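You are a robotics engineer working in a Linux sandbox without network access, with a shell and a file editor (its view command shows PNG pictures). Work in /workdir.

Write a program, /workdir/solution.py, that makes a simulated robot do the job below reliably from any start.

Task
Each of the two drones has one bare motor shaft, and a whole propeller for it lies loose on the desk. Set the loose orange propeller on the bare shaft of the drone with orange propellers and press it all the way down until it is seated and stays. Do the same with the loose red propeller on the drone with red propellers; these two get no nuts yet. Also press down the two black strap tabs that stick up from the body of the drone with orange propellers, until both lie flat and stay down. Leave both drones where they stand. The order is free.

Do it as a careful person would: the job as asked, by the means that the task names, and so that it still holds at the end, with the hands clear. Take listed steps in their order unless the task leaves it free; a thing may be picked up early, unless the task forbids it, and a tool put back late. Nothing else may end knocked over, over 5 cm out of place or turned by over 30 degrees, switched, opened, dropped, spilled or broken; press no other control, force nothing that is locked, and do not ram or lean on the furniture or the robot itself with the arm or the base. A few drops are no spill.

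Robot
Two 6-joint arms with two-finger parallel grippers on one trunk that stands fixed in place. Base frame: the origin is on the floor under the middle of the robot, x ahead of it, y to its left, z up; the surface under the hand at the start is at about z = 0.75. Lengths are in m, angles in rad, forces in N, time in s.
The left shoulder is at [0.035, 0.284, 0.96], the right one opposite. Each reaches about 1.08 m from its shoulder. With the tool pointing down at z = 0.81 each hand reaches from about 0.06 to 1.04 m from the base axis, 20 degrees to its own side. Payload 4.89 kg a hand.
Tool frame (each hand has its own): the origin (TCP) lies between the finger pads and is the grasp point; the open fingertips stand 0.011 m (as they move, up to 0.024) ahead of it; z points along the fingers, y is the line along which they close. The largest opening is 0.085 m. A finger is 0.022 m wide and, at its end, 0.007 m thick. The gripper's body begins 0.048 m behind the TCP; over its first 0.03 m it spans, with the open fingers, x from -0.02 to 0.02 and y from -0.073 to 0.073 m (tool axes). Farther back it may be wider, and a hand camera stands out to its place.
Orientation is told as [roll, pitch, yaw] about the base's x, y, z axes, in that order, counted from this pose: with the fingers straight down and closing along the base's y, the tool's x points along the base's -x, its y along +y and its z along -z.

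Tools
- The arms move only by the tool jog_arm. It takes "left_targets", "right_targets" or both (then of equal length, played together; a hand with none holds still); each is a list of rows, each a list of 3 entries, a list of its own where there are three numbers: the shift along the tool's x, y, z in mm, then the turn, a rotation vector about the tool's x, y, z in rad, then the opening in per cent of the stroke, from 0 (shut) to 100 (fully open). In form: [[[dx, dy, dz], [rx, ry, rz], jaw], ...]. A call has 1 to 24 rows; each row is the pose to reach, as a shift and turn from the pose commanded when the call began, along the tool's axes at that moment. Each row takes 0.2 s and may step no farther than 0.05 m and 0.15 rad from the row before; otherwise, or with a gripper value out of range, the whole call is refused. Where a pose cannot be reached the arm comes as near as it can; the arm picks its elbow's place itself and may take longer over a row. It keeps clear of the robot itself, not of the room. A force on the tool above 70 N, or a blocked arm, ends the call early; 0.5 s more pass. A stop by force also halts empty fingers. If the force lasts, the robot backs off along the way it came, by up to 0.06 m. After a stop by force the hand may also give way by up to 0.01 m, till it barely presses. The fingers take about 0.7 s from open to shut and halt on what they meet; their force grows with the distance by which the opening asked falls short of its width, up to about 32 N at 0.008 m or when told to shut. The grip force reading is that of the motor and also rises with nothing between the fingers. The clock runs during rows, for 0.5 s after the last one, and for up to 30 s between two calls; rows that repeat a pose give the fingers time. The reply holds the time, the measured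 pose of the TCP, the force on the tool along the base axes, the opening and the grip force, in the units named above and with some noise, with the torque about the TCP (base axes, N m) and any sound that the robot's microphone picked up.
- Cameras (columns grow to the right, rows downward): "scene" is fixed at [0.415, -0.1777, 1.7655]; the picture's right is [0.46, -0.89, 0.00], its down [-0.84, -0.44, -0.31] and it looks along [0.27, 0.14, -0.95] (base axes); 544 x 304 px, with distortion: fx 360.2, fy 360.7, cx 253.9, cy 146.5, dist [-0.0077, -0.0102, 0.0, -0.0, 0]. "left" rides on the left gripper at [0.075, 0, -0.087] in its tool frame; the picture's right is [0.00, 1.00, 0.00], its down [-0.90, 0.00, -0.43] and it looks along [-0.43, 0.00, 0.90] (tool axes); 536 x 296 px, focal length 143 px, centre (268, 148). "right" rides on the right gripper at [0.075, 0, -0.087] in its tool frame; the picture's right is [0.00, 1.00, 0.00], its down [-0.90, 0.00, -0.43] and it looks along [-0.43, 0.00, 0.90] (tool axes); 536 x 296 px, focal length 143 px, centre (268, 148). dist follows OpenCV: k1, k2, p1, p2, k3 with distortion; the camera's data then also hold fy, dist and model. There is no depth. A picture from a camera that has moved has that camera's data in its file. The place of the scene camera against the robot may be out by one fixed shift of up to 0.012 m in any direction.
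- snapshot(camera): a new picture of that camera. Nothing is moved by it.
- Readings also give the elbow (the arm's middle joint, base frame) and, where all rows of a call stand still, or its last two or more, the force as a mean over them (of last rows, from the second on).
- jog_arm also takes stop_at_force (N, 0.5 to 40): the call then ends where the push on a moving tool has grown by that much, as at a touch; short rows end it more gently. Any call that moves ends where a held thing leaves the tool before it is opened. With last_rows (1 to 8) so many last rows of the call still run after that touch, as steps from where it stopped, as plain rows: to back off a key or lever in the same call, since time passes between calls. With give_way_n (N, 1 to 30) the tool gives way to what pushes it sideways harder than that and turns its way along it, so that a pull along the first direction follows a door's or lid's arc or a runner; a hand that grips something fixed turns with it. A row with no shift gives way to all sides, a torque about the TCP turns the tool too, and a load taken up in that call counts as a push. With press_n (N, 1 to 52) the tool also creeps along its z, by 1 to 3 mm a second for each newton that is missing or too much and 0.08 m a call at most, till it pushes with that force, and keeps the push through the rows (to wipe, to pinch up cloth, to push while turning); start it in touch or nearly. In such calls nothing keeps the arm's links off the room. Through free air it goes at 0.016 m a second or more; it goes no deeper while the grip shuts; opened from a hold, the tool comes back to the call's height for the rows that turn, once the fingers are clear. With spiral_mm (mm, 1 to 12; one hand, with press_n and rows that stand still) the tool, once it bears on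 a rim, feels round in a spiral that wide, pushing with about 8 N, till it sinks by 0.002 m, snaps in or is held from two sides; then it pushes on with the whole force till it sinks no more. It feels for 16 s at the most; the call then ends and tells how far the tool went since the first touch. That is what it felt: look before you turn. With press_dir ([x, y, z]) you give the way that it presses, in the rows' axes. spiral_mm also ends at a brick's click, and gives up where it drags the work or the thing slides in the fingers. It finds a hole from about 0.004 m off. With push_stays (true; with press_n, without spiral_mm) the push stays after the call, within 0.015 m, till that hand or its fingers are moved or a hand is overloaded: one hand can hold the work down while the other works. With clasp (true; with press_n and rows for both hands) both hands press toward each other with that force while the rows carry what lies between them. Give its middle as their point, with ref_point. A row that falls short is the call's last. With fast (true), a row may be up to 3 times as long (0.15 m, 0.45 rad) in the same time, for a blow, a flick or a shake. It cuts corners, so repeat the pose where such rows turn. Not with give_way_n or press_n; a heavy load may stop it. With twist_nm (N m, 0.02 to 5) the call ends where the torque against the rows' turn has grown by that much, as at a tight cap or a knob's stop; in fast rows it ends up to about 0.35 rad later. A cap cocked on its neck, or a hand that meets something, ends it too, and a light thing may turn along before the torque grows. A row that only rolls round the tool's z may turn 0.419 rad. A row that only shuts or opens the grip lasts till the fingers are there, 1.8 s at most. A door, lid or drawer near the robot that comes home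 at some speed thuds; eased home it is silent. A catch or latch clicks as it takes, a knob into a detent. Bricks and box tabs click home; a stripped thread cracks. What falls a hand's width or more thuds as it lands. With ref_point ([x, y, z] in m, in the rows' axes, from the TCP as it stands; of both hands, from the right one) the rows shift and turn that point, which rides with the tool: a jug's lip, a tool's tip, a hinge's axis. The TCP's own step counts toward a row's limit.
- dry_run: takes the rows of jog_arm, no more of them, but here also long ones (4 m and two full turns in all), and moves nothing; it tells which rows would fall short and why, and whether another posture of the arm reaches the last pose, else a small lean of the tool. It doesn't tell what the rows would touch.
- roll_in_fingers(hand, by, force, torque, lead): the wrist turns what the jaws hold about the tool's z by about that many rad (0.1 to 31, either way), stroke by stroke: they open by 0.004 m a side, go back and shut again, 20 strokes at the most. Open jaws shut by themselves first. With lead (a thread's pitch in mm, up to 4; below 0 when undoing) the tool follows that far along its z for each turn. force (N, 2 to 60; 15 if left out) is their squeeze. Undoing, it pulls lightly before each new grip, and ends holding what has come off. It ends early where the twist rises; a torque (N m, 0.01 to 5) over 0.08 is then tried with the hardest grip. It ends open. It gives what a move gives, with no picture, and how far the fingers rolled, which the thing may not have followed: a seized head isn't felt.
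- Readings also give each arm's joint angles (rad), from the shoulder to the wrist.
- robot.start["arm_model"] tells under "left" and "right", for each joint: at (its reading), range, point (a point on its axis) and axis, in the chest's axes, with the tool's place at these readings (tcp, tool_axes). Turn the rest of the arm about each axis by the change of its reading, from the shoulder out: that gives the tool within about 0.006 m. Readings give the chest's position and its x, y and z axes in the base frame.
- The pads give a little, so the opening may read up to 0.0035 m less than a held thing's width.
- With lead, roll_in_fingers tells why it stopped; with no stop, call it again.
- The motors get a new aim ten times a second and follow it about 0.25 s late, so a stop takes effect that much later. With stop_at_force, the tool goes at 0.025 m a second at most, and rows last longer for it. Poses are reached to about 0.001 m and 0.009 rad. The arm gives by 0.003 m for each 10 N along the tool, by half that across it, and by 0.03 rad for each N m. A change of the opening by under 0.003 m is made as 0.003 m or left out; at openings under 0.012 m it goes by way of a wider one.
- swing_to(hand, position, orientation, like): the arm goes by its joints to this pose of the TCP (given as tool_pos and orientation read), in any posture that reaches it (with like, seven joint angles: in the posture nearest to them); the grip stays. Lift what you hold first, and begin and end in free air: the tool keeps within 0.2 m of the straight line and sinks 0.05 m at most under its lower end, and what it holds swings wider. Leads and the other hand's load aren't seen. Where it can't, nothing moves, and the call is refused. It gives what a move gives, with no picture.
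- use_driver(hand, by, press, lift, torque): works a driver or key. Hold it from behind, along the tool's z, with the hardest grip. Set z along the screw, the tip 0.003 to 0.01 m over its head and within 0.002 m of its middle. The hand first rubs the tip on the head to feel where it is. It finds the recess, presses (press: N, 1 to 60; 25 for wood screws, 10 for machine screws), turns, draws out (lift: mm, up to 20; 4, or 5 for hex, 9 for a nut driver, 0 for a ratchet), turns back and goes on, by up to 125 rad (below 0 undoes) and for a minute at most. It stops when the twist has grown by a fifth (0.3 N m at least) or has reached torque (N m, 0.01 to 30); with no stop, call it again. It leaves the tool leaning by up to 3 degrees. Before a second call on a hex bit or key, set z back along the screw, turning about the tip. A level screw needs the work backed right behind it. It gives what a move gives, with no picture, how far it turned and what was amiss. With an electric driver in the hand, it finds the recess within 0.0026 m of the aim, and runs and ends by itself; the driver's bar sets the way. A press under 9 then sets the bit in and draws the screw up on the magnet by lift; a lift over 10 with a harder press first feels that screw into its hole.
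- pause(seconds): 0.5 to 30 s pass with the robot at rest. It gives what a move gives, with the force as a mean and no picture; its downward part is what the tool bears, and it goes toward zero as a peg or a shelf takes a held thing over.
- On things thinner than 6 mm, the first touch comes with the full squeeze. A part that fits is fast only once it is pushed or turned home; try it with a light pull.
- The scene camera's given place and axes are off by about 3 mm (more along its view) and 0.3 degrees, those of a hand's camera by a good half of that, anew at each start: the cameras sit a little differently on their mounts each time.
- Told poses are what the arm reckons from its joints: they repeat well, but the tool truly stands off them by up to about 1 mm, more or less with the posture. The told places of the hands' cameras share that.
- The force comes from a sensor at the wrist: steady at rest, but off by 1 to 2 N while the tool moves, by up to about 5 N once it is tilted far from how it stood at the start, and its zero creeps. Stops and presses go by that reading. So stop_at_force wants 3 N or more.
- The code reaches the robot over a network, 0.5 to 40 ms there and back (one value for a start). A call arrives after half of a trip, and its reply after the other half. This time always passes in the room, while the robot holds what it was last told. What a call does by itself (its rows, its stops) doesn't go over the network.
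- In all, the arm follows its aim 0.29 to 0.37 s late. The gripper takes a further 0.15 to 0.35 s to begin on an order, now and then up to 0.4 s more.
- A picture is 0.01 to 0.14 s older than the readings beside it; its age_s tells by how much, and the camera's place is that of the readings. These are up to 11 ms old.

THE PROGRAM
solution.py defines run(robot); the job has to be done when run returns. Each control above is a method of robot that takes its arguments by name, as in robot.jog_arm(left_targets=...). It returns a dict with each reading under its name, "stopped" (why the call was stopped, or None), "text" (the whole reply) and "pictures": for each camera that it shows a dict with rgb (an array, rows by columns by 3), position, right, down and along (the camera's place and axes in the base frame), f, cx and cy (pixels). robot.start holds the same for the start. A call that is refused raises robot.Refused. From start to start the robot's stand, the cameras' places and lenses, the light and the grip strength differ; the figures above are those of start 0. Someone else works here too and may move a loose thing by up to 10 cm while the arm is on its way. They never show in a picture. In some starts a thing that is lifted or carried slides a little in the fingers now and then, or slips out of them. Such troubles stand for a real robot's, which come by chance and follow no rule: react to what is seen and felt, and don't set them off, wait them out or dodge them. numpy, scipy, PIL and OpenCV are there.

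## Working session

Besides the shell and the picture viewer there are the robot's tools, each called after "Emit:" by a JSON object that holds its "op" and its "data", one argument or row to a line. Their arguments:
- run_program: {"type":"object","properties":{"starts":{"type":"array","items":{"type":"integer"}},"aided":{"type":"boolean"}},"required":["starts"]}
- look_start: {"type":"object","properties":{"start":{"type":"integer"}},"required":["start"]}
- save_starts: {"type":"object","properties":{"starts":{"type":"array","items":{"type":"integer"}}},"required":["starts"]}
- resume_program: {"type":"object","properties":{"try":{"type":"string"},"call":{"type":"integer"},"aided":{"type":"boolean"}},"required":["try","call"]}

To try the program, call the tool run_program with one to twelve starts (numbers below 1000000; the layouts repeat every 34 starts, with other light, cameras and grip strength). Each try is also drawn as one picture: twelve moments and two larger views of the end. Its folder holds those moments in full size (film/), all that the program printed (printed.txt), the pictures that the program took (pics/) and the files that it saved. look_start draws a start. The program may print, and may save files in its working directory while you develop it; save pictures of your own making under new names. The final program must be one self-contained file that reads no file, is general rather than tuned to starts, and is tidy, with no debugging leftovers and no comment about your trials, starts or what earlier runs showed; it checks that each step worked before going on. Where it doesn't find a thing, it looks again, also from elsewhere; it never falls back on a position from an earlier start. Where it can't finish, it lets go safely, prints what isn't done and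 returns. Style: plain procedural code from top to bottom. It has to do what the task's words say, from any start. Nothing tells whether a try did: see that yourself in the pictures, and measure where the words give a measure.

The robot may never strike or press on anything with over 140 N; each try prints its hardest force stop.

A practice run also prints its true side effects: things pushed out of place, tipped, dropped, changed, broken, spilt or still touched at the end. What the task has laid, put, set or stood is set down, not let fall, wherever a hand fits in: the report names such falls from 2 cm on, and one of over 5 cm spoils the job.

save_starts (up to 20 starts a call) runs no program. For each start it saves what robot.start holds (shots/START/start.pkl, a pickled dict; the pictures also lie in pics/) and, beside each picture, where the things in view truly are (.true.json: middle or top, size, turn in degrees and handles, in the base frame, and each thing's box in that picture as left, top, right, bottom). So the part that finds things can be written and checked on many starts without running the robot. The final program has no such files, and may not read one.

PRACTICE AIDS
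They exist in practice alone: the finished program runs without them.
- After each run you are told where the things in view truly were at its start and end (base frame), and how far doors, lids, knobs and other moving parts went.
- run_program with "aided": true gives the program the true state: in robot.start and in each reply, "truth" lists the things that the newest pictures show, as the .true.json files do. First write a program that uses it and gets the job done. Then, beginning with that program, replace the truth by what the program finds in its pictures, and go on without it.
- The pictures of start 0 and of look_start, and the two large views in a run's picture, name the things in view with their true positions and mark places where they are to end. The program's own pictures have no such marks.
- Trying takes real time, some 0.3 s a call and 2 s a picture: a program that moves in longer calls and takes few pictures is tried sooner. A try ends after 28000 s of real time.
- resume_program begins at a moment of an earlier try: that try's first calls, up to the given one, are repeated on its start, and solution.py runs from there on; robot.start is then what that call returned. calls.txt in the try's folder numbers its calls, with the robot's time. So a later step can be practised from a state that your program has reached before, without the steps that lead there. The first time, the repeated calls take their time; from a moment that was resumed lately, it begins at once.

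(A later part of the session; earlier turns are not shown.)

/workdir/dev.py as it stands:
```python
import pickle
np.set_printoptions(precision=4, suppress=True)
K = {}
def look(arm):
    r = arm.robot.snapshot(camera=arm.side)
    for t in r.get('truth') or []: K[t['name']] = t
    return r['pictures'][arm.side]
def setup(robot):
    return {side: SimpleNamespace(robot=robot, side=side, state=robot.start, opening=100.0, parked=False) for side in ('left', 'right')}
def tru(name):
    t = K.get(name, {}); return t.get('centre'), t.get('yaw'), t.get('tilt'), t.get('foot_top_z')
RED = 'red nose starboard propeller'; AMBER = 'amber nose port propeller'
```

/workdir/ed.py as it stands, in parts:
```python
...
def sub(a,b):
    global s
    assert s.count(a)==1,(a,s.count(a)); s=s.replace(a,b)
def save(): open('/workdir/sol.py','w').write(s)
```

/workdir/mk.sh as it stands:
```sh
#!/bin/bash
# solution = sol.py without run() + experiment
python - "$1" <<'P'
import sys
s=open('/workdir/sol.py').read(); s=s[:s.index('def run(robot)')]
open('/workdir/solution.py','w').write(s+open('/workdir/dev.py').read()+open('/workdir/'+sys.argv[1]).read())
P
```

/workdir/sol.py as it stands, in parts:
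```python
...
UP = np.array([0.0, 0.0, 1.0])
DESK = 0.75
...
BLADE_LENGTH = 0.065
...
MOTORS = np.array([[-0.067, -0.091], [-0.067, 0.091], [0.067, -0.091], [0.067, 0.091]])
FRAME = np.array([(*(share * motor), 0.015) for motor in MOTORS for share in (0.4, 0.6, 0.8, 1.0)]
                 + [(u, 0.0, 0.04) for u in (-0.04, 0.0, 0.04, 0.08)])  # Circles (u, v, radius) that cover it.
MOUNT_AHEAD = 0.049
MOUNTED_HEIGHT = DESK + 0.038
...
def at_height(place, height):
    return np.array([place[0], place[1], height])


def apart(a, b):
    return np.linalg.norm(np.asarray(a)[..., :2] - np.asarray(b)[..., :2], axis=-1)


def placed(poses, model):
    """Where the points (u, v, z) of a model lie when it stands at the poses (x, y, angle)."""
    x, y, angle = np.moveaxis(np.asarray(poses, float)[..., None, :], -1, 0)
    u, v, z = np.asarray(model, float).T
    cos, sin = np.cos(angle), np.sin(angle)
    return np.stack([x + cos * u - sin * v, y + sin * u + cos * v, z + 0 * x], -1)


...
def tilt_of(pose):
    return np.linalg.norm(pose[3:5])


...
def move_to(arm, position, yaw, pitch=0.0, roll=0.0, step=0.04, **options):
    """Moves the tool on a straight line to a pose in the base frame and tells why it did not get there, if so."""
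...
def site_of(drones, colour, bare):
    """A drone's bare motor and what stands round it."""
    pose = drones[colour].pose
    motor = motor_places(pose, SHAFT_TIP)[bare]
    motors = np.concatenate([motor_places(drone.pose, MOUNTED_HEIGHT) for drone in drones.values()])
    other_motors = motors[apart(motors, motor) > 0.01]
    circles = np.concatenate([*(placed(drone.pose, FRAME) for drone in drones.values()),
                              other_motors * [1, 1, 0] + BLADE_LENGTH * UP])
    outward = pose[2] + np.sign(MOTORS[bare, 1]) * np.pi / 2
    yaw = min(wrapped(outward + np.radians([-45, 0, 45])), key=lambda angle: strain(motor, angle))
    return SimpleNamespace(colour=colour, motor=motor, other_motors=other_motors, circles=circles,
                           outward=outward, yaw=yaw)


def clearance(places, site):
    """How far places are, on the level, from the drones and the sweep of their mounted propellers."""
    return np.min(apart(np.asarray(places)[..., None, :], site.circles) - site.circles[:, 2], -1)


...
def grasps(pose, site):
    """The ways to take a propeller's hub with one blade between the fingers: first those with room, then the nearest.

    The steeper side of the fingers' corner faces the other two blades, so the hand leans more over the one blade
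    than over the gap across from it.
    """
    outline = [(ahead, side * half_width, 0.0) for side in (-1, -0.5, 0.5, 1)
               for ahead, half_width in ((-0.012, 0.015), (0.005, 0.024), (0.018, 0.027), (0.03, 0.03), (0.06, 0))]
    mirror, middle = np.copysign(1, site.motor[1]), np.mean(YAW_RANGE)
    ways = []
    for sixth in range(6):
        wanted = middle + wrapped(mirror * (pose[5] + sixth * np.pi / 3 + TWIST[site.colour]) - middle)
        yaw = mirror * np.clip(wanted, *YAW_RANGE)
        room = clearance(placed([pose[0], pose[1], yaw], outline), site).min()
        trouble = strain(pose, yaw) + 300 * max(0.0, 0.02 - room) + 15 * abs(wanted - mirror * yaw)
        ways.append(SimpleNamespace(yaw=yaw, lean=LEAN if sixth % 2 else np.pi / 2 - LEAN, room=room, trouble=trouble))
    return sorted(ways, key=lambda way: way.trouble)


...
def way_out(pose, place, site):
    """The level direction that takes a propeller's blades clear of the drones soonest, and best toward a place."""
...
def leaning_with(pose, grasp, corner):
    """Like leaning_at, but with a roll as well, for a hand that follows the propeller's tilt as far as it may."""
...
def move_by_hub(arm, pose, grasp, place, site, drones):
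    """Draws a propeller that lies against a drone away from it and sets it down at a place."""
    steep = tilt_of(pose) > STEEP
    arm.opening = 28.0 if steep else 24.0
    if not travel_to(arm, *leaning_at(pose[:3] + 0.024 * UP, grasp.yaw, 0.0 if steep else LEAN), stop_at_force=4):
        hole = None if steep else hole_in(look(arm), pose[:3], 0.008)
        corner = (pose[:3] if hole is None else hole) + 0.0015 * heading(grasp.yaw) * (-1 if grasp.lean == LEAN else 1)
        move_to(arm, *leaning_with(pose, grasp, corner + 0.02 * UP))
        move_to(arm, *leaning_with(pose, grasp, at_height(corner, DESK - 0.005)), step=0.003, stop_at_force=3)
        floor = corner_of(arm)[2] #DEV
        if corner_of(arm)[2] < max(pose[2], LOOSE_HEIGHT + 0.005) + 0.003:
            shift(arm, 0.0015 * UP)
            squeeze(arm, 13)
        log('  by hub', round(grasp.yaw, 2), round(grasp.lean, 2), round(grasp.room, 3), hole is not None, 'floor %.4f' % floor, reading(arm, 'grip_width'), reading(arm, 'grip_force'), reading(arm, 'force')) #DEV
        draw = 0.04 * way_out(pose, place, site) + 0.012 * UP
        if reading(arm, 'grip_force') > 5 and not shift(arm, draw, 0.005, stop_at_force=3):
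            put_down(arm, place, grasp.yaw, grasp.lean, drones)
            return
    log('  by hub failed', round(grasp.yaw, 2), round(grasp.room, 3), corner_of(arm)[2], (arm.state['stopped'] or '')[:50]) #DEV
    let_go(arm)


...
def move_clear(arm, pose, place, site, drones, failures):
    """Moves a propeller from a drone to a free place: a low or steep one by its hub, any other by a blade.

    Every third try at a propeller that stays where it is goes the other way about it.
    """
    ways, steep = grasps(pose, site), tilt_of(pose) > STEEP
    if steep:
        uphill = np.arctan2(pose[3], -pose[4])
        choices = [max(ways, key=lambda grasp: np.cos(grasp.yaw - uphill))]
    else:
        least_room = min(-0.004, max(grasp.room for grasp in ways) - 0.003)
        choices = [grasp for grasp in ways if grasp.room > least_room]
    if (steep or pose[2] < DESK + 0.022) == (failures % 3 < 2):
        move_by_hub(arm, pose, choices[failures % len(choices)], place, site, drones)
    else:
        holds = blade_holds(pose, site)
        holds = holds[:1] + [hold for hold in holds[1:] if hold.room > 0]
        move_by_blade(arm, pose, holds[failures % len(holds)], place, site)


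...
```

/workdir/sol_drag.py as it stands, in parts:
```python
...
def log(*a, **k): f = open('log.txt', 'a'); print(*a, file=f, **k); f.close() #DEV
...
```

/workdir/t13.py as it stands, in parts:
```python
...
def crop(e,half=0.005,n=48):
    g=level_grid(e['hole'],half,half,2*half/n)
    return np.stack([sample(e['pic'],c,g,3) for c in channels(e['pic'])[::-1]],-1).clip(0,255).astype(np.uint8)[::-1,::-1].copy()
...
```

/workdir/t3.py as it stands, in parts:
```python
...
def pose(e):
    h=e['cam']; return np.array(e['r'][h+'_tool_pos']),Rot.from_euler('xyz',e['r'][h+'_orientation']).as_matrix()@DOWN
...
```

View /workdir/runs/093_start10/film.png

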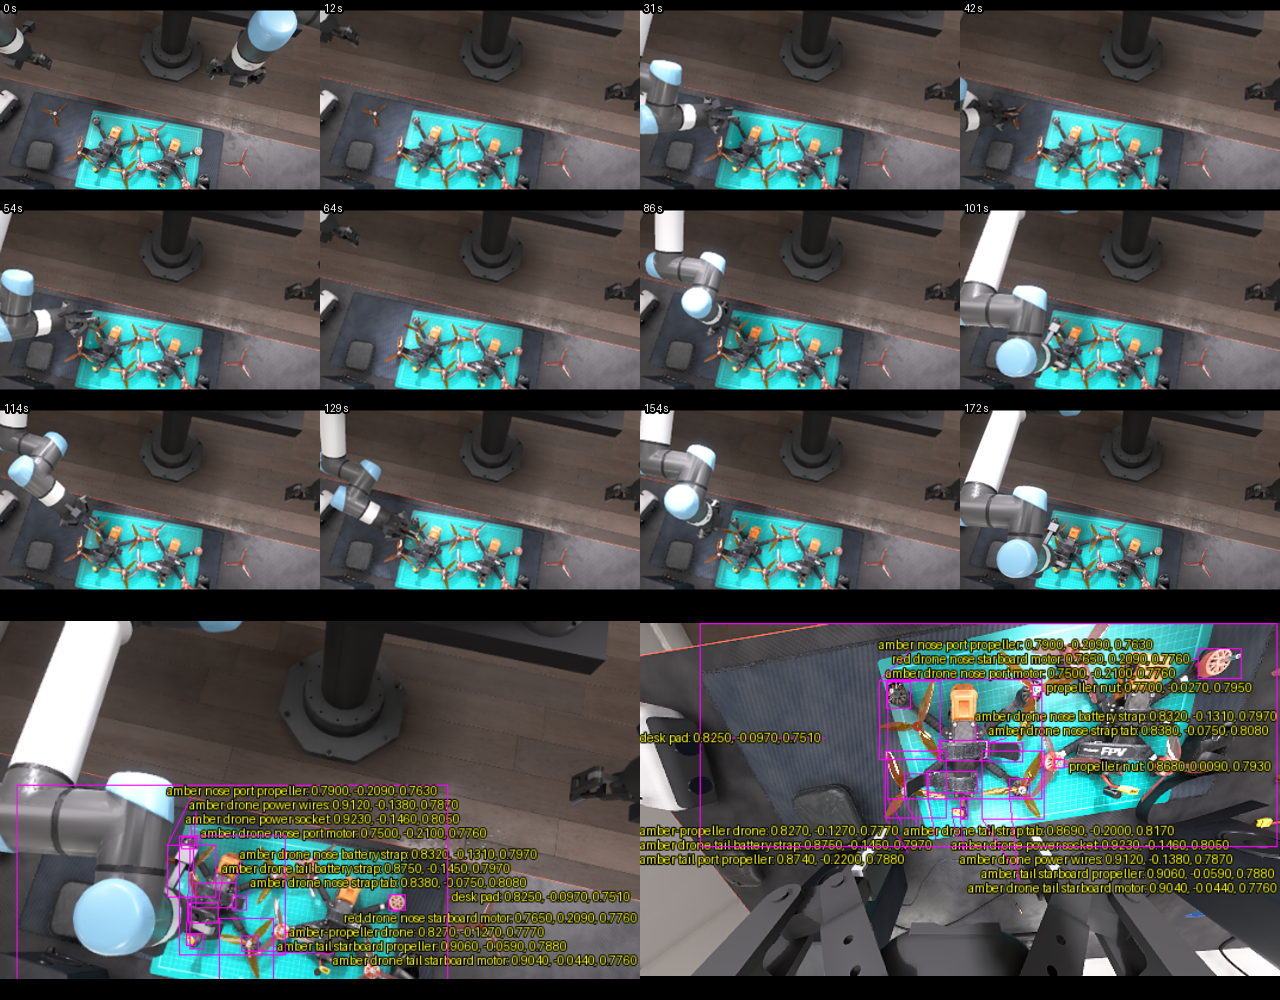

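```bash
cd /workdir; ls runs/093_start10/pics | grep png | tr '\n' ' '; cat runs/093_start10/log.txt | cut -c1-170
```

```text
044_right.png 046_right.png 049_right.png 051_right.png 055_left.png 059_right.png 061_right.png 064_right.png 066_right.png 069_right.png 071_right.png 074_right.png 076_right.png 080_right.png 082_right.png 084_right.png 087_right.png 089_right.png 092_right.png 094_right.png 095_right.png 098_right.png 100_right.png 102_right.png 104_right.png 107_right.png 109_right.png 115_right.png 117_right.png 120_right.png 122_right.png 124_right.png 127_right.png 129_right.png 131_right.png 134_right.png 136_right.png 139_right.png   drone [ 0.8236 -0.1276 -0.1708] [-0.    0.99  0.98  0.98]
  tab nose -15.2877655
  tab tail 10.192749
  drone [ 0.8182  0.1081 -0.1558] [0.84 0.18 0.85 0.97]
  tab nose 17.663147
  tab tail 55.24166
  tilted [ 0.774 -0.195  0.772] 16 0.77 3
  propeller orange [ 0.774 -0.195  0.772  0.08   0.261  0.363]
RESCUE
  blade [ [ 0.766 -0.242  0.77 ] 0.008
     move_by_blade:796 z 0.900 w 0.0268  ([0.774, -0.209, 0.764], -99.0, 18, [0.738, 0.79]) 
     move_by_blade:796 z 0.819 w 0.0268  ([0.774, -0.209, 0.764], -99.0, 18, [0.738, 0.79]) 
     move_by_blade:797 z 0.779 w 0.0268  ([0.774, -0.209, 0.764], -99.0, 18, [0.738, 0.79]) 
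     move_by_blade:801 z 0.779 w 0.0099  ([0.773, -0.209, 0.764], -99.0, 18, [0.737, 0.791]) 
  blade [ taken 0.7791 0.7795 0.0099 [-0.8  0.4  3.2] 0.5
     move_by_blade:810 z 0.779 w 0.0268  ([0.773, -0.209, 0.764], -99.0, 18, [0.737, 0.791]) 
  drone [ 0.8237 -0.1279 -0.1745] [-0.04  1.    0.98  0.98]
  tab nose -18.293312
  tab tail 12.184616
  tilted [ 0.774 -0.194  0.771] 19 0.82 3
  propeller orange [ 0.774 -0.194  0.771  0.192  0.265  0.369]
RESCUE
     move_by_hub:762 z 0.900 w 0.0208  ([0.773, -0.209, 0.764], -99.0, 18, [0.737, 0.791]) 
     move_by_hub:762 z 0.820 w 0.0208  ([0.773, -0.209, 0.764], -99.0, 18, [0.737, 0.791]) 
  hole [ 777.6 -185.   770.5] [3.3 9.4] 0.52 0.51
     move_by_hub:765 z 0.812 w 0.0208  ([0.773, -0.209, 0.764], -99.0, 18, [0.737, 0.791]) 
     move_by_hub:766 z 0.785 w 0.0208 STOP ([0.77, -0.208, 0.763], -100.0, 15, [0.74, 0.786]) MOVED 6
     move_by_hub:769 z 0.787 w 0.0208  ([0.77, -0.208, 0.763], -100.0, 15, [0.74, 0.786]) 
     move_by_hub:770 z 0.787 w 0.0125  ([0.772, -0.209, 0.763], -99.0, 15, [0.74, 0.786]) 
  by hub -1.99 0.89 -0.01 False floor 0.7635 0.0125 28.5 [ 0.6  2.8 -5.8]
     move_by_hub:773 z 0.794 w 0.0117 STOP ([0.787, -0.208, 0.763], -95.0, 14, [0.741, 0.784]) MOVED 9
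  by hub failed -1.99 -0.01 0.7721878935314545 stopped in row 6 (right hand): the held thing left
     move_by_hub:777 z 0.794 w 0.0203  ([0.789, -0.209, 0.763], -94.0, 14, [0.741, 0.785]) MOVED 4
  detour [ 0.7432 -0.17    0.9315] [ 0.8802 -0.1426  0.9566] -0.17453292519943298
  drone [ 0.8242 -0.1291 -0.121 ] [0.04 0.94 0.99 0.97]
  tab nose -28.855759
  tab tail -5.9862976
  DRONE MOVED [ 0.001 -0.001  0.054]
  tilted [ 0.789 -0.195  0.769] 18 0.81 3
  propeller orange [ 0.789 -0.195  0.769  0.084  0.302  0.443]
RESCUE
  blade [ [ 0.785 -0.243  0.767] 0.008
     move_by_blade:796 z 0.900 w 0.0276  ([0.789, -0.209, 0.763], -94.0, 14, [0.741, 0.785]) 
     move_by_blade:796 z 0.815 w 0.0276  ([0.789, -0.209, 0.763], -94.0, 14, [0.741, 0.785]) 
     move_by_blade:797 z 0.779 w 0.0276 STOP ([0.789, -0.209, 0.763], -94.0, 14, [0.741, 0.785]) 
     move_by_blade:801 z 0.779 w 0.0099  ([0.79, -0.209, 0.763], -96.0, 16, [0.739, 0.787]) 
  blade [ taken 0.7791 0.7794 0.0099 [ 0.4 -0.1  2.6] 0.6
     move_by_blade:810 z 0.779 w 0.0268  ([0.79, -0.209, 0.763], -96.0, 14, [0.741, 0.785]) 
  drone [ 0.8247 -0.1296 -0.122 ] [0.03 0.95 0.99 0.93]
  tab nose -19.33686
  tab tail 2.1085052
```

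```bash
cd /workdir; python - <<'E'
from PIL import Image
fs=['059','061','064','071','074','092','094','095','100','102','104','134']
W,H=268*2,148*2
sh=Image.new('RGB',(3*W,4*H))
for i,f in enumerate(fs):
    im=Image.open(f'runs/093_start10/pics/{f}_right.png').convert('RGB').crop((268-134,20,268+134,168)).resize((W,H),Image.BICUBIC)
    sh.paste(im,((i%3)*W,(i//3)*H))
sh.save('v.png')
E
```

```text
(no output)
```

View /workdir/v.png

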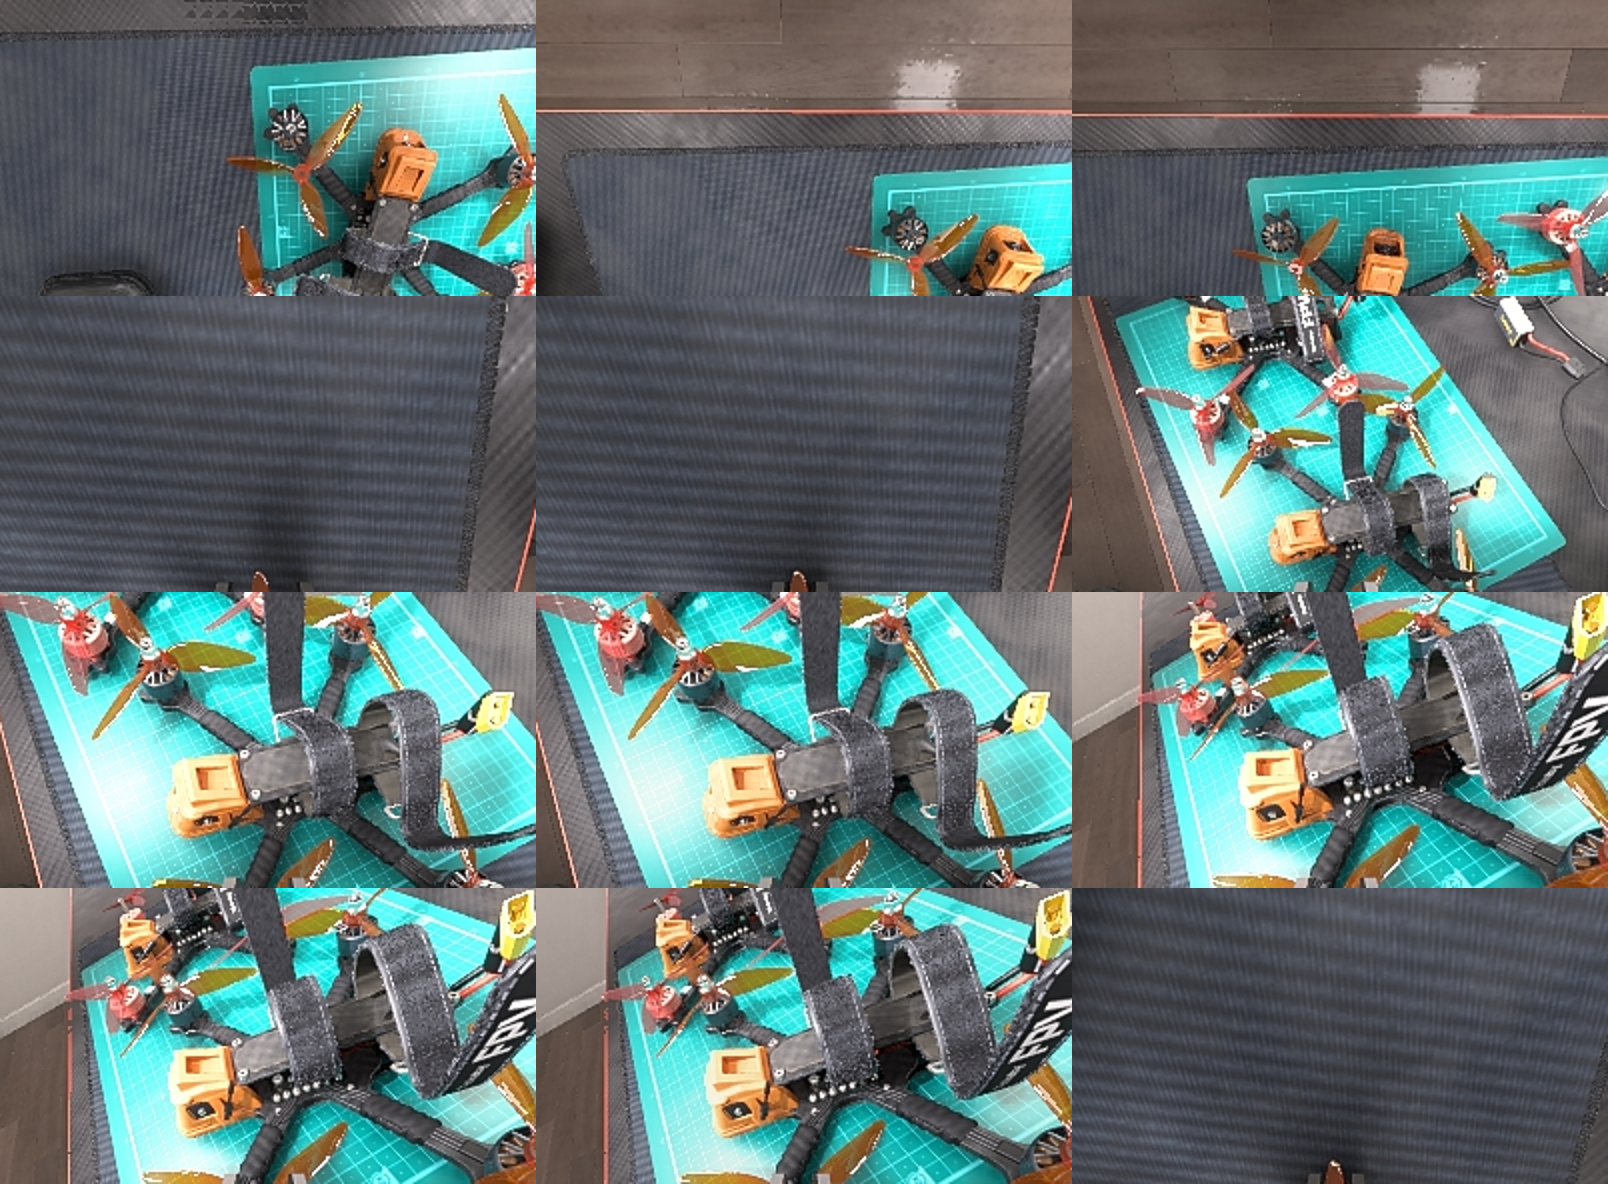

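Emit:
{"op": "resume_program", "data": {
  "try": "092_start12",
  "call": 94,
  "aided": true
}}

```text
start 12: the program ran to its end; ended at 244 s after 71 calls; force stops 0; side effects: none; picture: runs/094_start12/film.png
truly, at the start (base frame, m): amber drone nose port motor middle [0.745, -0.255, 0.776], turned to -0.0 degrees (shut 0.0, open 360.0); red drone nose starboard motor middle [0.765, 0.159, 0.776], turned to 0.0 degrees (shut 0.0, open 360.0); amber drone nose strap tab middle [0.839, -0.125, 0.808], turned to 70.0 degrees (shut 0.0, open 70.0); amber drone tail strap tab middle [0.864, -0.251, 0.817], turned to 70.0 degrees (shut 0.0, open 70.0); amber nose port propeller middle [0.75, -0.446, 0.757], turned -90.0 degrees; red nose port propeller middle [0.74, -0.031, 0.786], turned -89.0 degrees; red drone nose port motor middle [0.736, -0.019, 0.775], turned to 0.3 degrees (shut 0.0, open 360.0); red drone nose strap tab middle [0.827, 0.097, 0.796], turned to -0.0 degrees (shut 0.0, open 70.0); red drone nose battery strap middle [0.822, 0.072, 0.79], slid to -0.0 (shut -0.003, open 0.003); amber tail port propeller middle [0.868, -0.271, 0.788], turned -90.0 degrees; amber drone nose battery strap middle [0.831, -0.18, 0.797], slid to -0.0 (shut -0.003, open 0.003); red-propeller drone middle [0.817, 0.059, 0.777], turned -99.0 degrees; amber drone tail port motor middle [0.877, -0.278, 0.776], turned to -0.0 degrees (shut 0.0, open 360.0); drone video goggles middle [0.793, -0.642, 0.801], turned -20.0 degrees; amber-propeller drone middle [0.825, -0.176, 0.777], turned -99.0 degrees; amber nose starboard propeller middle [0.777, -0.062, 0.788], turned -90.0 degrees
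truly, at the end (base frame, m): amber drone nose port motor middle [0.743, -0.254, 0.776], turned to 7.3 degrees (shut 0.0, open 360.0); red drone nose starboard motor middle [0.766, 0.159, 0.776], turned to 0.0 degrees (shut 0.0, open 360.0); amber drone nose strap tab middle [0.841, -0.126, 0.808], turned to 70.0 degrees (shut 0.0, open 70.0); amber drone tail strap tab middle [0.863, -0.253, 0.817], turned to 70.0 degrees (shut 0.0, open 70.0); amber drone power socket middle [0.921, -0.202, 0.805], turned to 32.0 degrees (shut -15.0, open 45.0); amber drone tail battery strap middle [0.873, -0.198, 0.797], slid to 0.0 (shut -0.003, open 0.003); amber drone nose battery strap middle [0.831, -0.181, 0.797], slid to 0.0 (shut -0.003, open 0.003); amber drone power wires middle [0.91, -0.193, 0.787], turned to -0.0 degrees (shut -10.0, open 10.0); amber tail port propeller middle [0.866, -0.273, 0.788], turned -91.0 degrees; amber tail starboard propeller middle [0.909, -0.114, 0.788], turned -91.0 degrees; amber drone tail starboard motor middle [0.908, -0.099, 0.776], turned to 0.0 degrees (shut 0.0, open 360.0); amber-propeller drone middle [0.826, -0.177, 0.777], turned -100.0 degrees; desk pad middle [0.825, -0.147, 0.751], turned -89.0 degrees; propeller nut middle [0.868, -0.041, 0.793], turned -91.0 degrees; amber nose port propeller middle [0.774, -0.255, 0.764], turned -102.0 degrees; red tail port propeller middle [0.863, -0.029, 0.786], turned -91.0 degrees
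truly, parts that move: amber drone nose port motor turns from 0 (shut) to 360 (open) degrees: -0 at the start, -0.3 to 15.3 on the way, 7.3 at the end; red drone nose starboard motor turns from 0 (shut) to 360 (open) degrees: 0 at the start, 0 to 0 on the way, 0 at the end; amber drone nose strap tab turns from 0 (shut) to 70 (open) degrees: 70 at the start, 70 to 70 on the way, 70 at the end; amber drone tail strap tab turns from 0 (shut) to 70 (open) degrees: 70 at the start, 70 to 70 on the way, 70 at the end; red drone nose port motor turns from 0 (shut) to 360 (open) degrees: 0.3 at the start, 0.3 to 0.3 on the way, 0.3 at the end; red drone nose strap tab turns from 0 (shut) to 70 (open) degrees: -0 at the start, -0 to -0 on the way, -0 at the end; red drone nose battery strap slides from -3 (shut) to 3 (open) mm: -0 at the start, -0 to -0 on the way, -0 at the end; amber drone nose battery strap slides from -3 (shut) to 3 (open) mm: -0 at the start, -0 to -0 on the way, 0 at the end
  propeller orange [ 0.77  -0.235  0.772 -0.087  0.004  0.348]
  blade [ [ 0.762 -0.283  0.776] -0.004
     move_by_blade:797 z 0.802 w 0.0276 STOP ([0.772, -0.251, 0.765], -97.0, 15, [0.742, 0.788])
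     move_by_blade:801 z 0.802 w 0.0097  ([0.775, -0.252, 0.765], -93.0, 15, [0.742, 0.788]) MOVED 5
  blade [ taken 0.8017 0.8022 0.0097 [-0.5 -0.2  1.8] 0.3
     move_by_blade:810 z 0.802 w 0.0276  ([0.771, -0.251, 0.765], -97.0, 15, [0.743, 0.788]) MOVED 6
  propeller orange [ 0.769 -0.236  0.775  0.11  -0.202  0.374]
  blade [ [ 0.763 -0.283  0.768] -0.002
     move_by_blade:797 z 0.784 w 0.0276 STOP ([0.771, -0.251, 0.765], -97.0, 15, [0.742, 0.788])
     move_by_blade:801 z 0.785 w 0.0103  ([0.776, -0.251, 0.765], -98.0, 14, [0.743, 0.786]) MOVED 6
  blade [ taken 0.7844 0.7851 0.0103 [-0.1 -0.9  2.3] 0.3
     move_by_blade:810 z 0.785 w 0.0276  ([0.773, -0.252, 0.764], -101.0, 13, [0.744, 0.784]) MOVED 6
  propeller orange [ 0.773 -0.237  0.771  0.159  0.194  0.346]
  blade [ [ 0.764 -0.284  0.765] -0.001
     move_by_blade:797 z 0.784 w 0.0276 STOP ([0.773, -0.252, 0.764], -101.0, 12, [0.744, 0.783])
     move_by_blade:801 z 0.785 w 0.0103  ([0.775, -0.254, 0.763], -102.0, 13, [0.742, 0.784]) MOVED 6
  blade [ taken 0.7844 0.7849 0.0103 [ 0.2 -0.5  1.9] 0.1
     move_by_blade:810 z 0.784 w 0.0276  ([0.773, -0.255, 0.763], -101.0, 16, [0.74, 0.787]) MOVED 6
```

```bash
cd /workdir; cat > meth.py <<'E'
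import glob,re,sys,numpy as np
rows=[]
for f in sorted(glob.glob('runs/0[6-9]*/log.txt')):
    L=[l.rstrip() for l in open(f)]
    ev=[]
    for l in L:
        m=re.match(r'\s+propeller (\w+) \[(.*)\]',l)
        if m: ev.append(dict(c=m.group(1),p=np.array(m.group(2).split(),float),how=''))
        elif l.startswith('DROP') and ev: ev[-1]['end']=True
        elif ev and 'by hub' in l and not ev[-1]['how']: ev[-1]['how']='hub'
        elif ev and '  blade [' in l and not ev[-1]['how']: ev[-1]['how']='blade'
    for a,b in zip(ev,ev[1:]):
        if a['how'] and a['c']==b['c'] and len(a['p'])==6:
            ok = b['p'][2]==0.756 and b['p'][3]==0
            rows.append((a['p'][2],np.linalg.norm(a['p'][3:5]),a['how'],ok,f[5:-8]))
for how in ('hub','blade'):
    for z0,z1 in ((0.75,0.762),(0.762,0.768),(0.768,0.772),(0.772,0.777),(0.777,0.783),(0.783,0.79),(0.79,0.83)):
        s=''
        for t0,t1 in ((0,0.2),(0.2,0.4),(0.4,0.65),(0.65,2)):
            r=[x[3] for x in rows if x[2]==how and z0<=x[0]<z1 and t0<=x[1]<t1]
            s+='  %2d/%-3d'%(sum(r),len(r))
        print(how,z0,z1,s)
E
python meth.py; sed -n '/def drag/,/^def [a-z_]*(/p' sol_drag.py | head -50
```

```text
hub 0.75 0.762   24/41   11/19    1/9     1/2  
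hub 0.762 0.768   22/40   22/41    1/1     0/0  
hub 0.768 0.772    0/1     3/7     2/8     0/2  
hub 0.772 0.777    0/0     0/0     1/2     0/2  
hub 0.777 0.783    0/0     0/0     0/0     0/3  
hub 0.783 0.79    0/0     0/0     0/0     0/0  
hub 0.79 0.83    0/0     0/0     0/0     0/0  
blade 0.75 0.762    1/30    2/14    0/3     0/1  
blade 0.762 0.768    2/37    2/21    0/2     1/3  
blade 0.768 0.772    2/9     1/23    2/4     1/2  
blade 0.772 0.777    0/3     2/7     5/10    2/4  
blade 0.777 0.783    0/0     0/0    21/22    2/5  
blade 0.783 0.79    0/0     1/2     2/2     0/0  
blade 0.79 0.83    0/0     0/0     1/2     0/0  
def drag_clear(arm, pose, hold, place, site):
    """Draws a propeller along the desk with its blade loose between the fingers, so never straight along that."""
    points = np.r_[tilted(pose[None], BLADES)[0], hold.outline]
    way = way_out(points, hold.angle + np.radians(np.arange(30, 331, 10)), place, site)
    length = 0.02
    while length < 0.06 and gap_of(pose + np.r_[length * way, 0, 0, 0], site) < 0.007:
        length += 0.0025
    log('  drag', round(np.degrees(np.arctan2(way[1], way[0]))), round(np.degrees(hold.angle)), round(length, 3)) #DEV
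    shift(arm, 0.0015 * UP)
    shift(arm, length * way, 0.005, stop_at_force=3)


def lift_clear(arm, pose, hold, place, site):
```

```bash
cd /workdir; cp sol.py sol_v8d.py; cat ed.py | head -20; python - <<'E'
from PIL import Image
import glob
fs=sorted(glob.glob('runs/094_start12/pics/*_right.png'))
print([f.split('/')[-1][:3] for f in fs])
sh=Image.new('RGB',(1500,1000))
for i,f in enumerate(fs[4:10]):
    im=Image.open(f).convert('RGB').crop((268-62,50,268+63,175)).resize((500,500),Image.BICUBIC)
    sh.paste(im,((i%3)*500,(i//3)*500))
sh.save('v.png')
E
```

```text
s=open('/workdir/sol.py').read()
def rep(a,b,new):
    global s
    i=s.index(a); j=s.index(b,i) if b else len(s)
    s=s[:i]+new+s[j:]
def sub(a,b):
    global s
    assert s.count(a)==1,(a,s.count(a)); s=s.replace(a,b)
def save(): open('/workdir/sol.py','w').write(s)
['116', '118', '120', '123', '130', '132', '134', '137', '139', '141', '143', '146', '149', '151', '154', '156', '158', '160', '163', '165', '167', '169', '173', '175', '177', '179', '181', '184', '186', '188', '190', '192', '196']
```

View /workdir/v.png

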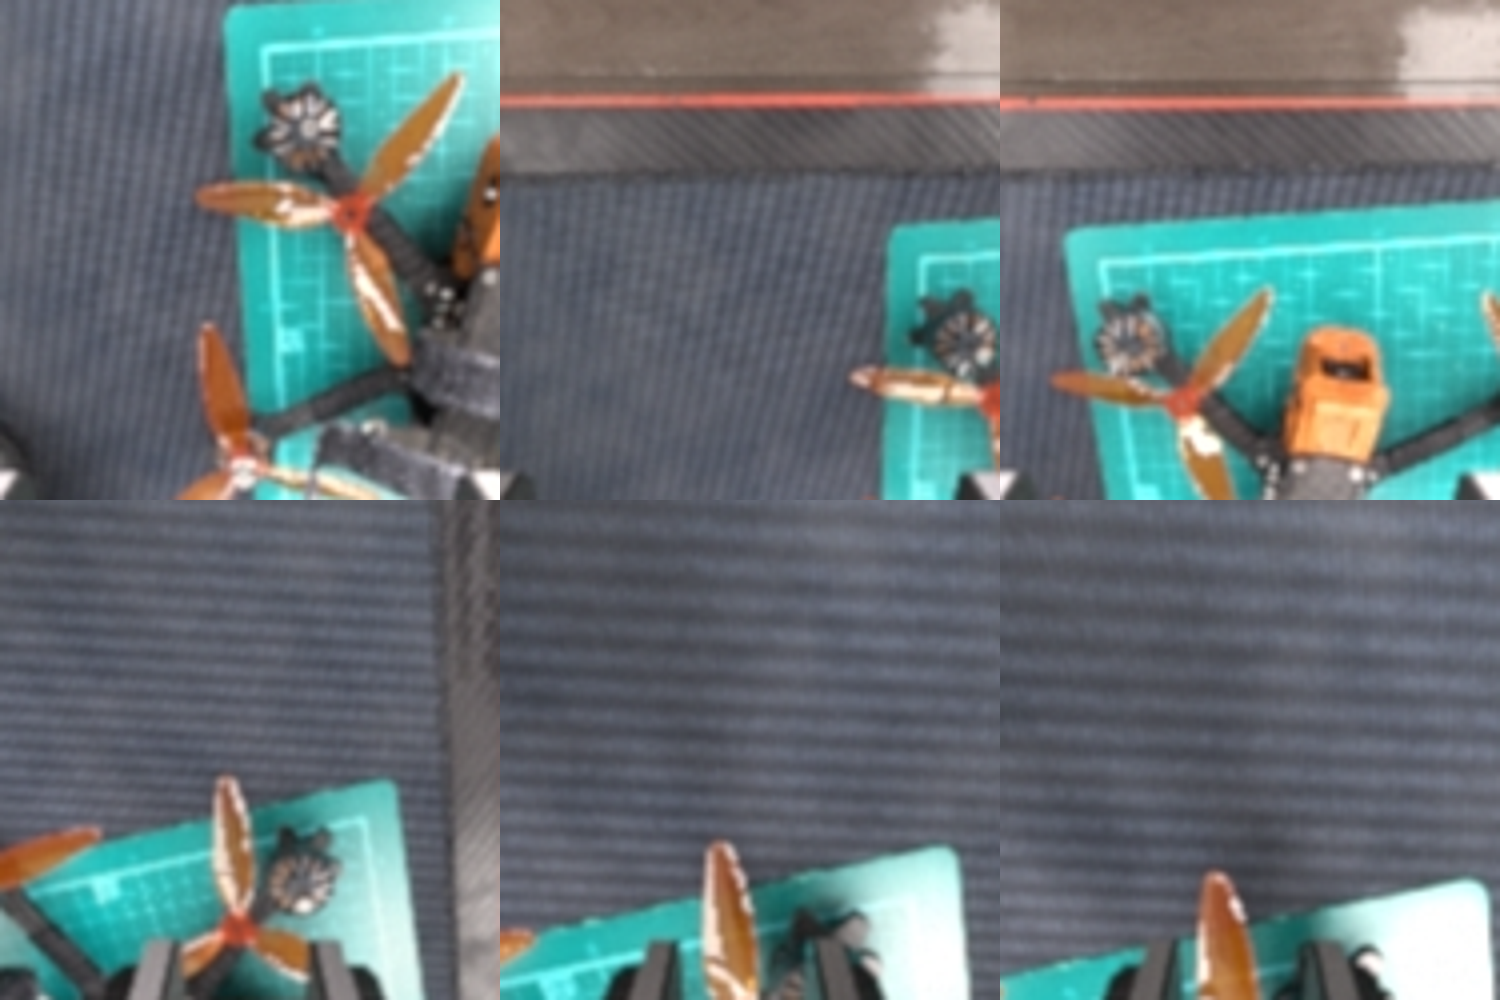

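```bash
cd /workdir; python - <<'E'
exec(open('ed.py').read())
sub('''FRAME = np.array([(*(share * motor), 0.015) for motor in MOTORS for share in (0.4, 0.6, 0.8, 1.0)]
                 + [(u, 0.0, 0.04) for u in (-0.04, 0.0, 0.04, 0.08)])  # Circles (u, v, radius) that cover it.
''','''# Circles (u, v, radius) that cover its low arms, and its motors and body.
LOW_PARTS = np.array([(*(share * motor), 0.015) for motor in MOTORS for share in (0.4, 0.6, 0.8)])
TALL_PARTS = np.array([(*motor, 0.015) for motor in MOTORS] + [(u, 0.0, 0.04) for u in (-0.04, 0.0, 0.04, 0.08)])
ARM_TOP = DESK + 0.017
''')
sub('''    circles = np.concatenate([*(placed(drone.pose, FRAME) for drone in drones.values()),
                              other_motors * [1, 1, 0] + BLADE_LENGTH * UP])
''','''    low, tall = ([placed(drone.pose, parts) for drone in drones.values()] for parts in (LOW_PARTS, TALL_PARTS))
    tall.append(other_motors * [1, 1, 0] + BLADE_LENGTH * UP)
''')
sub('''    return SimpleNamespace(colour=colour, motor=motor, other_motors=other_motors, circles=circles,
                           outward=outward, yaw=yaw)


def clearance(places, site):
    """How far places are, on the level, from the drones and the sweep of their mounted propellers."""
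    return np.min(apart(np.asarray(places)[..., None, :], site.circles) - site.circles[:, 2], -1)
''','''    return SimpleNamespace(colour=colour, motor=motor, other_motors=other_motors, outward=outward, yaw=yaw,
                           parts=np.concatenate(low + tall), tall_parts=np.concatenate(tall))


def clearance(places, site, height=DESK):
    """How far places at a height are, on the level, from the drones and the sweep of their mounted propellers."""
    circles = site.tall_parts if height > ARM_TOP else site.parts
    return np.min(apart(np.asarray(places)[..., None, :], circles) - circles[:, 2], -1)
''')
sub("outline), site).min()\n        trouble","outline), site, pose[2]).min()\n        trouble")
sub('''        move_to(arm, *leaning_with(pose, grasp, at_height(corner, DESK - 0.005)), step=0.003, stop_at_force=3)
''','''        on_arm = pose[2] > ARM_TOP and not steep
        lowest = pose[2] - 0.007 if on_arm else DESK - 0.005
        move_to(arm, *leaning_with(pose, grasp, at_height(corner, lowest)), step=0.003, stop_at_force=3)
''')
sub("        draw = 0.04 * way_out(pose, place, site) + 0.012 * UP\n","        draw = 0.03 * UP if on_arm else 0.04 * way_out(pose, place, site) + 0.012 * UP\n")
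sub("    if (steep or pose[2] < DESK + 0.022) == (failures % 3 < 2):","    low = pose[2] < DESK + (0.028 if tilt_of(pose) < 0.4 else 0.022)\n    if (steep or low) == (failures % 3 < 2):")
save()
E
grep -n "FRAME\|circles" sol.py e20*.py dev.py; ./mk.sh e207.py
```

```text
sol.py:505:    circles = site.tall_parts if height > ARM_TOP else site.parts
sol.py:506:    return np.min(apart(np.asarray(places)[..., None, :], circles) - circles[:, 2], -1)
```

Emit:
{"op": "resume_program", "data": {
  "try": "092_start12",
  "call": 94,
  "aided": true
}}

```text
start 12: the program ran to its end; ended at 238 s after 79 calls; force stops 0; side effects: none; picture: runs/095_start12/film.png
truly, at the start (base frame, m): amber drone nose port motor middle [0.745, -0.255, 0.776], turned to -0.0 degrees (shut 0.0, open 360.0); red drone nose starboard motor middle [0.765, 0.159, 0.776], turned to 0.0 degrees (shut 0.0, open 360.0); amber drone nose strap tab middle [0.839, -0.125, 0.808], turned to 70.0 degrees (shut 0.0, open 70.0); amber drone tail strap tab middle [0.864, -0.251, 0.817], turned to 70.0 degrees (shut 0.0, open 70.0); amber nose port propeller middle [0.75, -0.446, 0.757], turned -90.0 degrees; red nose port propeller middle [0.74, -0.031, 0.786], turned -89.0 degrees; red drone nose port motor middle [0.736, -0.019, 0.775], turned to 0.3 degrees (shut 0.0, open 360.0); red drone nose strap tab middle [0.827, 0.097, 0.796], turned to -0.0 degrees (shut 0.0, open 70.0); red drone nose battery strap middle [0.822, 0.072, 0.79], slid to -0.0 (shut -0.003, open 0.003); amber tail port propeller middle [0.868, -0.271, 0.788], turned -90.0 degrees; amber drone nose battery strap middle [0.831, -0.18, 0.797], slid to -0.0 (shut -0.003, open 0.003); red-propeller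 drone middle [0.817, 0.059, 0.777], turned -99.0 degrees; amber drone tail port motor middle [0.877, -0.278, 0.776], turned to -0.0 degrees (shut 0.0, open 360.0); drone video goggles middle [0.793, -0.642, 0.801], turned -20.0 degrees; amber-propeller drone middle [0.825, -0.176, 0.777], turned -99.0 degrees; amber nose starboard propeller middle [0.777, -0.062, 0.788], turned -90.0 degrees
truly, at the end (base frame, m): amber drone nose port motor middle [0.743, -0.256, 0.776], turned to -0.7 degrees (shut 0.0, open 360.0); red drone nose starboard motor middle [0.765, 0.159, 0.776], turned to 0.0 degrees (shut 0.0, open 360.0); amber drone nose strap tab middle [0.839, -0.126, 0.808], turned to 70.0 degrees (shut 0.0, open 70.0); amber drone tail strap tab middle [0.863, -0.252, 0.817], turned to 70.0 degrees (shut 0.0, open 70.0); amber drone power socket middle [0.92, -0.201, 0.805], turned to 32.0 degrees (shut -15.0, open 45.0); amber drone tail battery strap middle [0.872, -0.198, 0.797], slid to 0.0 (shut -0.003, open 0.003); amber drone nose battery strap middle [0.83, -0.181, 0.797], slid to 0.0 (shut -0.003, open 0.003); amber drone power wires middle [0.909, -0.192, 0.787], turned to -0.0 degrees (shut -10.0, open 10.0); amber tail port propeller middle [0.866, -0.272, 0.788], turned -90.0 degrees; amber tail starboard propeller middle [0.906, -0.113, 0.788], turned -90.0 degrees; amber-propeller drone middle [0.824, -0.177, 0.777], turned -99.0 degrees; amber drone tail starboard motor middle [0.905, -0.098, 0.776], turned to 0.0 degrees (shut 0.0, open 360.0); desk pad middle [0.825, -0.147, 0.751], turned -89.0 degrees; propeller nut middle [0.868, -0.041, 0.793], turned -91.0 degrees; amber nose port propeller middle [0.766, -0.252, 0.768], turned -101.0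 degrees; red tail port propeller middle [0.863, -0.029, 0.786], turned -91.0 degrees
truly, parts that move: amber drone nose port motor turns from 0 (shut) to 360 (open) degrees: -0 at the start, -0.9 to -0 on the way, -0.7 at the end; red drone nose starboard motor turns from 0 (shut) to 360 (open) degrees: 0 at the start, 0 to 0 on the way, 0 at the end; amber drone nose strap tab turns from 0 (shut) to 70 (open) degrees: 70 at the start, 70 to 70 on the way, 70 at the end; amber drone tail strap tab turns from 0 (shut) to 70 (open) degrees: 70 at the start, 70 to 70 on the way, 70 at the end; red drone nose port motor turns from 0 (shut) to 360 (open) degrees: 0.3 at the start, 0.3 to 0.3 on the way, 0.3 at the end; red drone nose strap tab turns from 0 (shut) to 70 (open) degrees: -0 at the start, -0 to -0 on the way, -0 at the end; red drone nose battery strap slides from -3 (shut) to 3 (open) mm: -0 at the start, -0 to -0 on the way, -0 at the end; amber drone nose battery strap slides from -3 (shut) to 3 (open) mm: -0 at the start, -0 to -0 on the way, 0 at the end
  propeller orange [ 0.77  -0.235  0.772 -0.07  -0.013  0.353]
     move_by_hub:771 z 0.797 w 0.0207 STOP ([0.772, -0.251, 0.766], -96.0, 15, [0.743, 0.788])
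  by hub -0.95 0.68 -0.003 True floor 0.7708 0.0103 0.0 [-0.2 -0.4  0.4]
  by hub failed -0.95 -0.003 0.7721645832561675
  propeller orange [ 0.768 -0.238  0.773 -0.02  -0.066  0.418]
  by hub 0.16 0.89 -0.007 True floor 0.7936 0.0205 0.0 [ 0.5 -1.9  0.4]
  by hub failed 0.16 -0.007 0.7936119004927141
  propeller orange [ 0.769 -0.238  0.773  0.139 -0.11   0.437]
  blade [ [ 0.765 -0.285  0.766] 0.0
     move_by_blade:802 z 0.785 w 0.0276 STOP ([0.769, -0.253, 0.766], -95.0, 9, [0.751, 0.781])
     move_by_blade:806 z 0.786 w 0.0103  ([0.77, -0.254, 0.766], -97.0, 8, [0.751, 0.78]) MOVED 5
  blade [ taken 0.7851 0.7858 0.0103 [-0.6 -0.3  1.8] 0.1
     move_by_blade:815 z 0.785 w 0.0276  ([0.766, -0.253, 0.766], -101.0, 8, [0.752, 0.78]) MOVED 5
```

Emit:
{"op": "resume_program", "data": {
  "try": "092_start10",
  "call": 34,
  "aided": true
}}

```text
start 10: the program ran to its end; ended at 161 s after 77 calls; force stops 0; side effects: none; picture: runs/096_start10/film.png
truly, at the start (base frame, m): amber drone nose port motor middle [0.745, -0.205, 0.776], turned to -0.0 degrees (shut 0.0, open 360.0); red drone nose starboard motor middle [0.765, 0.209, 0.776], turned to 0.0 degrees (shut 0.0, open 360.0); amber drone nose strap tab middle [0.839, -0.075, 0.808], turned to 70.0 degrees (shut 0.0, open 70.0); amber drone tail strap tab middle [0.864, -0.201, 0.817], turned to 70.0 degrees (shut 0.0, open 70.0); amber nose port propeller middle [0.75, -0.396, 0.757], turned -90.0 degrees; drone video goggles middle [0.793, -0.592, 0.801], turned -20.0 degrees; amber tail port propeller middle [0.868, -0.221, 0.788], turned -90.0 degrees; padded pouch middle [0.92, -0.377, 0.77]; amber drone tail port motor middle [0.877, -0.228, 0.776], turned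 to -0.0 degrees (shut 0.0, open 360.0); red nose port propeller middle [0.74, 0.019, 0.786], turned -89.0 degrees; red drone nose strap tab middle [0.827, 0.147, 0.796], turned to -0.0 degrees (shut 0.0, open 70.0); amber drone nose battery strap middle [0.831, -0.13, 0.797], slid to -0.0 (shut -0.003, open 0.003); red drone nose port motor middle [0.736, 0.031, 0.775], turned to 0.3 degrees (shut 0.0, open 360.0); red drone nose battery strap middle [0.822, 0.122, 0.79], slid to -0.0 (shut -0.003, open 0.003); amber drone tail battery strap middle [0.873, -0.146, 0.797], slid to -0.0 (shut -0.003, open 0.003); amber-propeller drone middle [0.825, -0.126, 0.777], turned -99.0 degrees
truly, at the end (base frame, m): amber drone nose port motor middle [0.764, -0.226, 0.776], turned to -0.0 degrees (shut 0.0, open 360.0); red drone nose starboard motor middle [0.766, 0.209, 0.776], turned to 0.0 degrees (shut 0.0, open 360.0); amber drone nose strap tab middle [0.842, -0.085, 0.808], turned to 70.0 degrees (shut 0.0, open 70.0); amber drone tail strap tab middle [0.885, -0.208, 0.817], turned to 70.0 degrees (shut 0.0, open 70.0); amber drone tail battery strap middle [0.887, -0.152, 0.797], slid to 0.003 (shut -0.003, open 0.003); amber drone power socket middle [0.932, -0.15, 0.805], turned to 32.0 degrees (shut -15.0, open 45.0); amber drone nose battery strap middle [0.84, -0.141, 0.797], slid to 0.0 (shut -0.003, open 0.003); amber drone power wires middle [0.92, -0.142, 0.787], turned to -0.0 degrees (shut -10.0, open 10.0); amber tail port propeller middle [0.888, -0.227, 0.788], turned -83.0 degrees; amber tail starboard propeller middle [0.906, -0.064, 0.788], turned -88.0 degrees; amber-propeller drone middle [0.834, -0.138, 0.777], turned -92.0 degrees; amber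 drone tail port motor middle [0.898, -0.233, 0.776], turned to -0.0 degrees (shut 0.0, open 360.0); amber drone tail starboard motor middle [0.905, -0.049, 0.776], turned to -4.9 degrees (shut 0.0, open 360.0); desk pad middle [0.825, -0.097, 0.751], turned -89.0 degrees; amber nose port propeller middle [0.792, -0.227, 0.763], turned -96.0 degrees; propeller nut middle [0.77, -0.043, 0.795], turned -95.0 degrees
truly, parts that move: amber drone nose port motor turns from 0 (shut) to 360 (open) degrees: -0 at the start, -0 to -0 on the way, -0 at the end; red drone nose starboard motor turns from 0 (shut) to 360 (open) degrees: 0 at the start, 0 to 0 on the way, 0 at the end; amber drone nose strap tab turns from 0 (shut) to 70 (open) degrees: 70 at the start, 70 to 70 on the way, 70 at the end; amber drone tail strap tab turns from 0 (shut) to 70 (open) degrees: 70 at the start, 70 to 70 on the way, 70 at the end; amber drone tail port motor turns from 0 (shut) to 360 (open) degrees: -0 at the start, -0 to -0 on the way, -0 at the end; red drone nose strap tab turns from 0 (shut) to 70 (open) degrees: -0 at the start, -0 to -0 on the way, -0 at the end; amber drone nose battery strap slides from -3 (shut) to 3 (open) mm: -0 at the start, -0 to -0 on the way, 0 at the end; red drone nose port motor turns from 0 (shut) to 360 (open) degrees: 0.3 at the start, 0.3 to 0.3 on the way, 0.3 at the end
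  propeller orange [ 0.774 -0.194  0.771  0.058  0.262  0.386]
     move_by_hub:768 z 0.816 w 0.0208  ([0.777, -0.213, 0.763], -98.0, 15, [0.739, 0.786]) MOVED 4
     move_by_hub:771 z 0.812 w 0.0208 STOP ([0.779, -0.217, 0.763], -97.0, 15, [0.739, 0.786]) MOVED 5
  by hub -0.92 0.68 -0.0 True floor 0.7883 0.0208 0.0 [ 2.1  1.  -4.2]
  by hub failed -0.92 -0.0 0.7882604246631864 stopped in row 4 (right hand): the force on the to
  DRONE MOVED [ 0.004 -0.005  0.026]
  propeller orange [ 0.78  -0.203  0.768  0.16   0.233  0.397]
     move_by_hub:768 z 0.819 w 0.0213  ([0.789, -0.222, 0.764], -97.0, 18, [0.738, 0.79]) MOVED 14
     move_by_hub:771 z 0.818 w 0.0208 STOP ([0.79, -0.224, 0.763], -96.0, 17, [0.738, 0.788])
  by hub -0.91 0.68 -0.001 True floor 0.7941 0.0208 0.0 [ 1.2  1.5 -3.1]
  by hub failed -0.91 -0.001 0.7941441439096307 stopped in row 3 (right hand): the force on the to
  DRONE MOVED [ 0.005 -0.007  0.1  ]
  propeller orange [ 0.793 -0.213  0.77   0.111  0.239  0.434]
  blade [ [ 0.788 -0.26   0.766] 0.005
     move_by_blade:802 z 0.777 w 0.0268 STOP ([0.793, -0.227, 0.763], -95.0, 15, [0.739, 0.786])
  blade [ taken 0.7769 0.7781 0.0112 [0.1 0.2 3.4] 2.9
```

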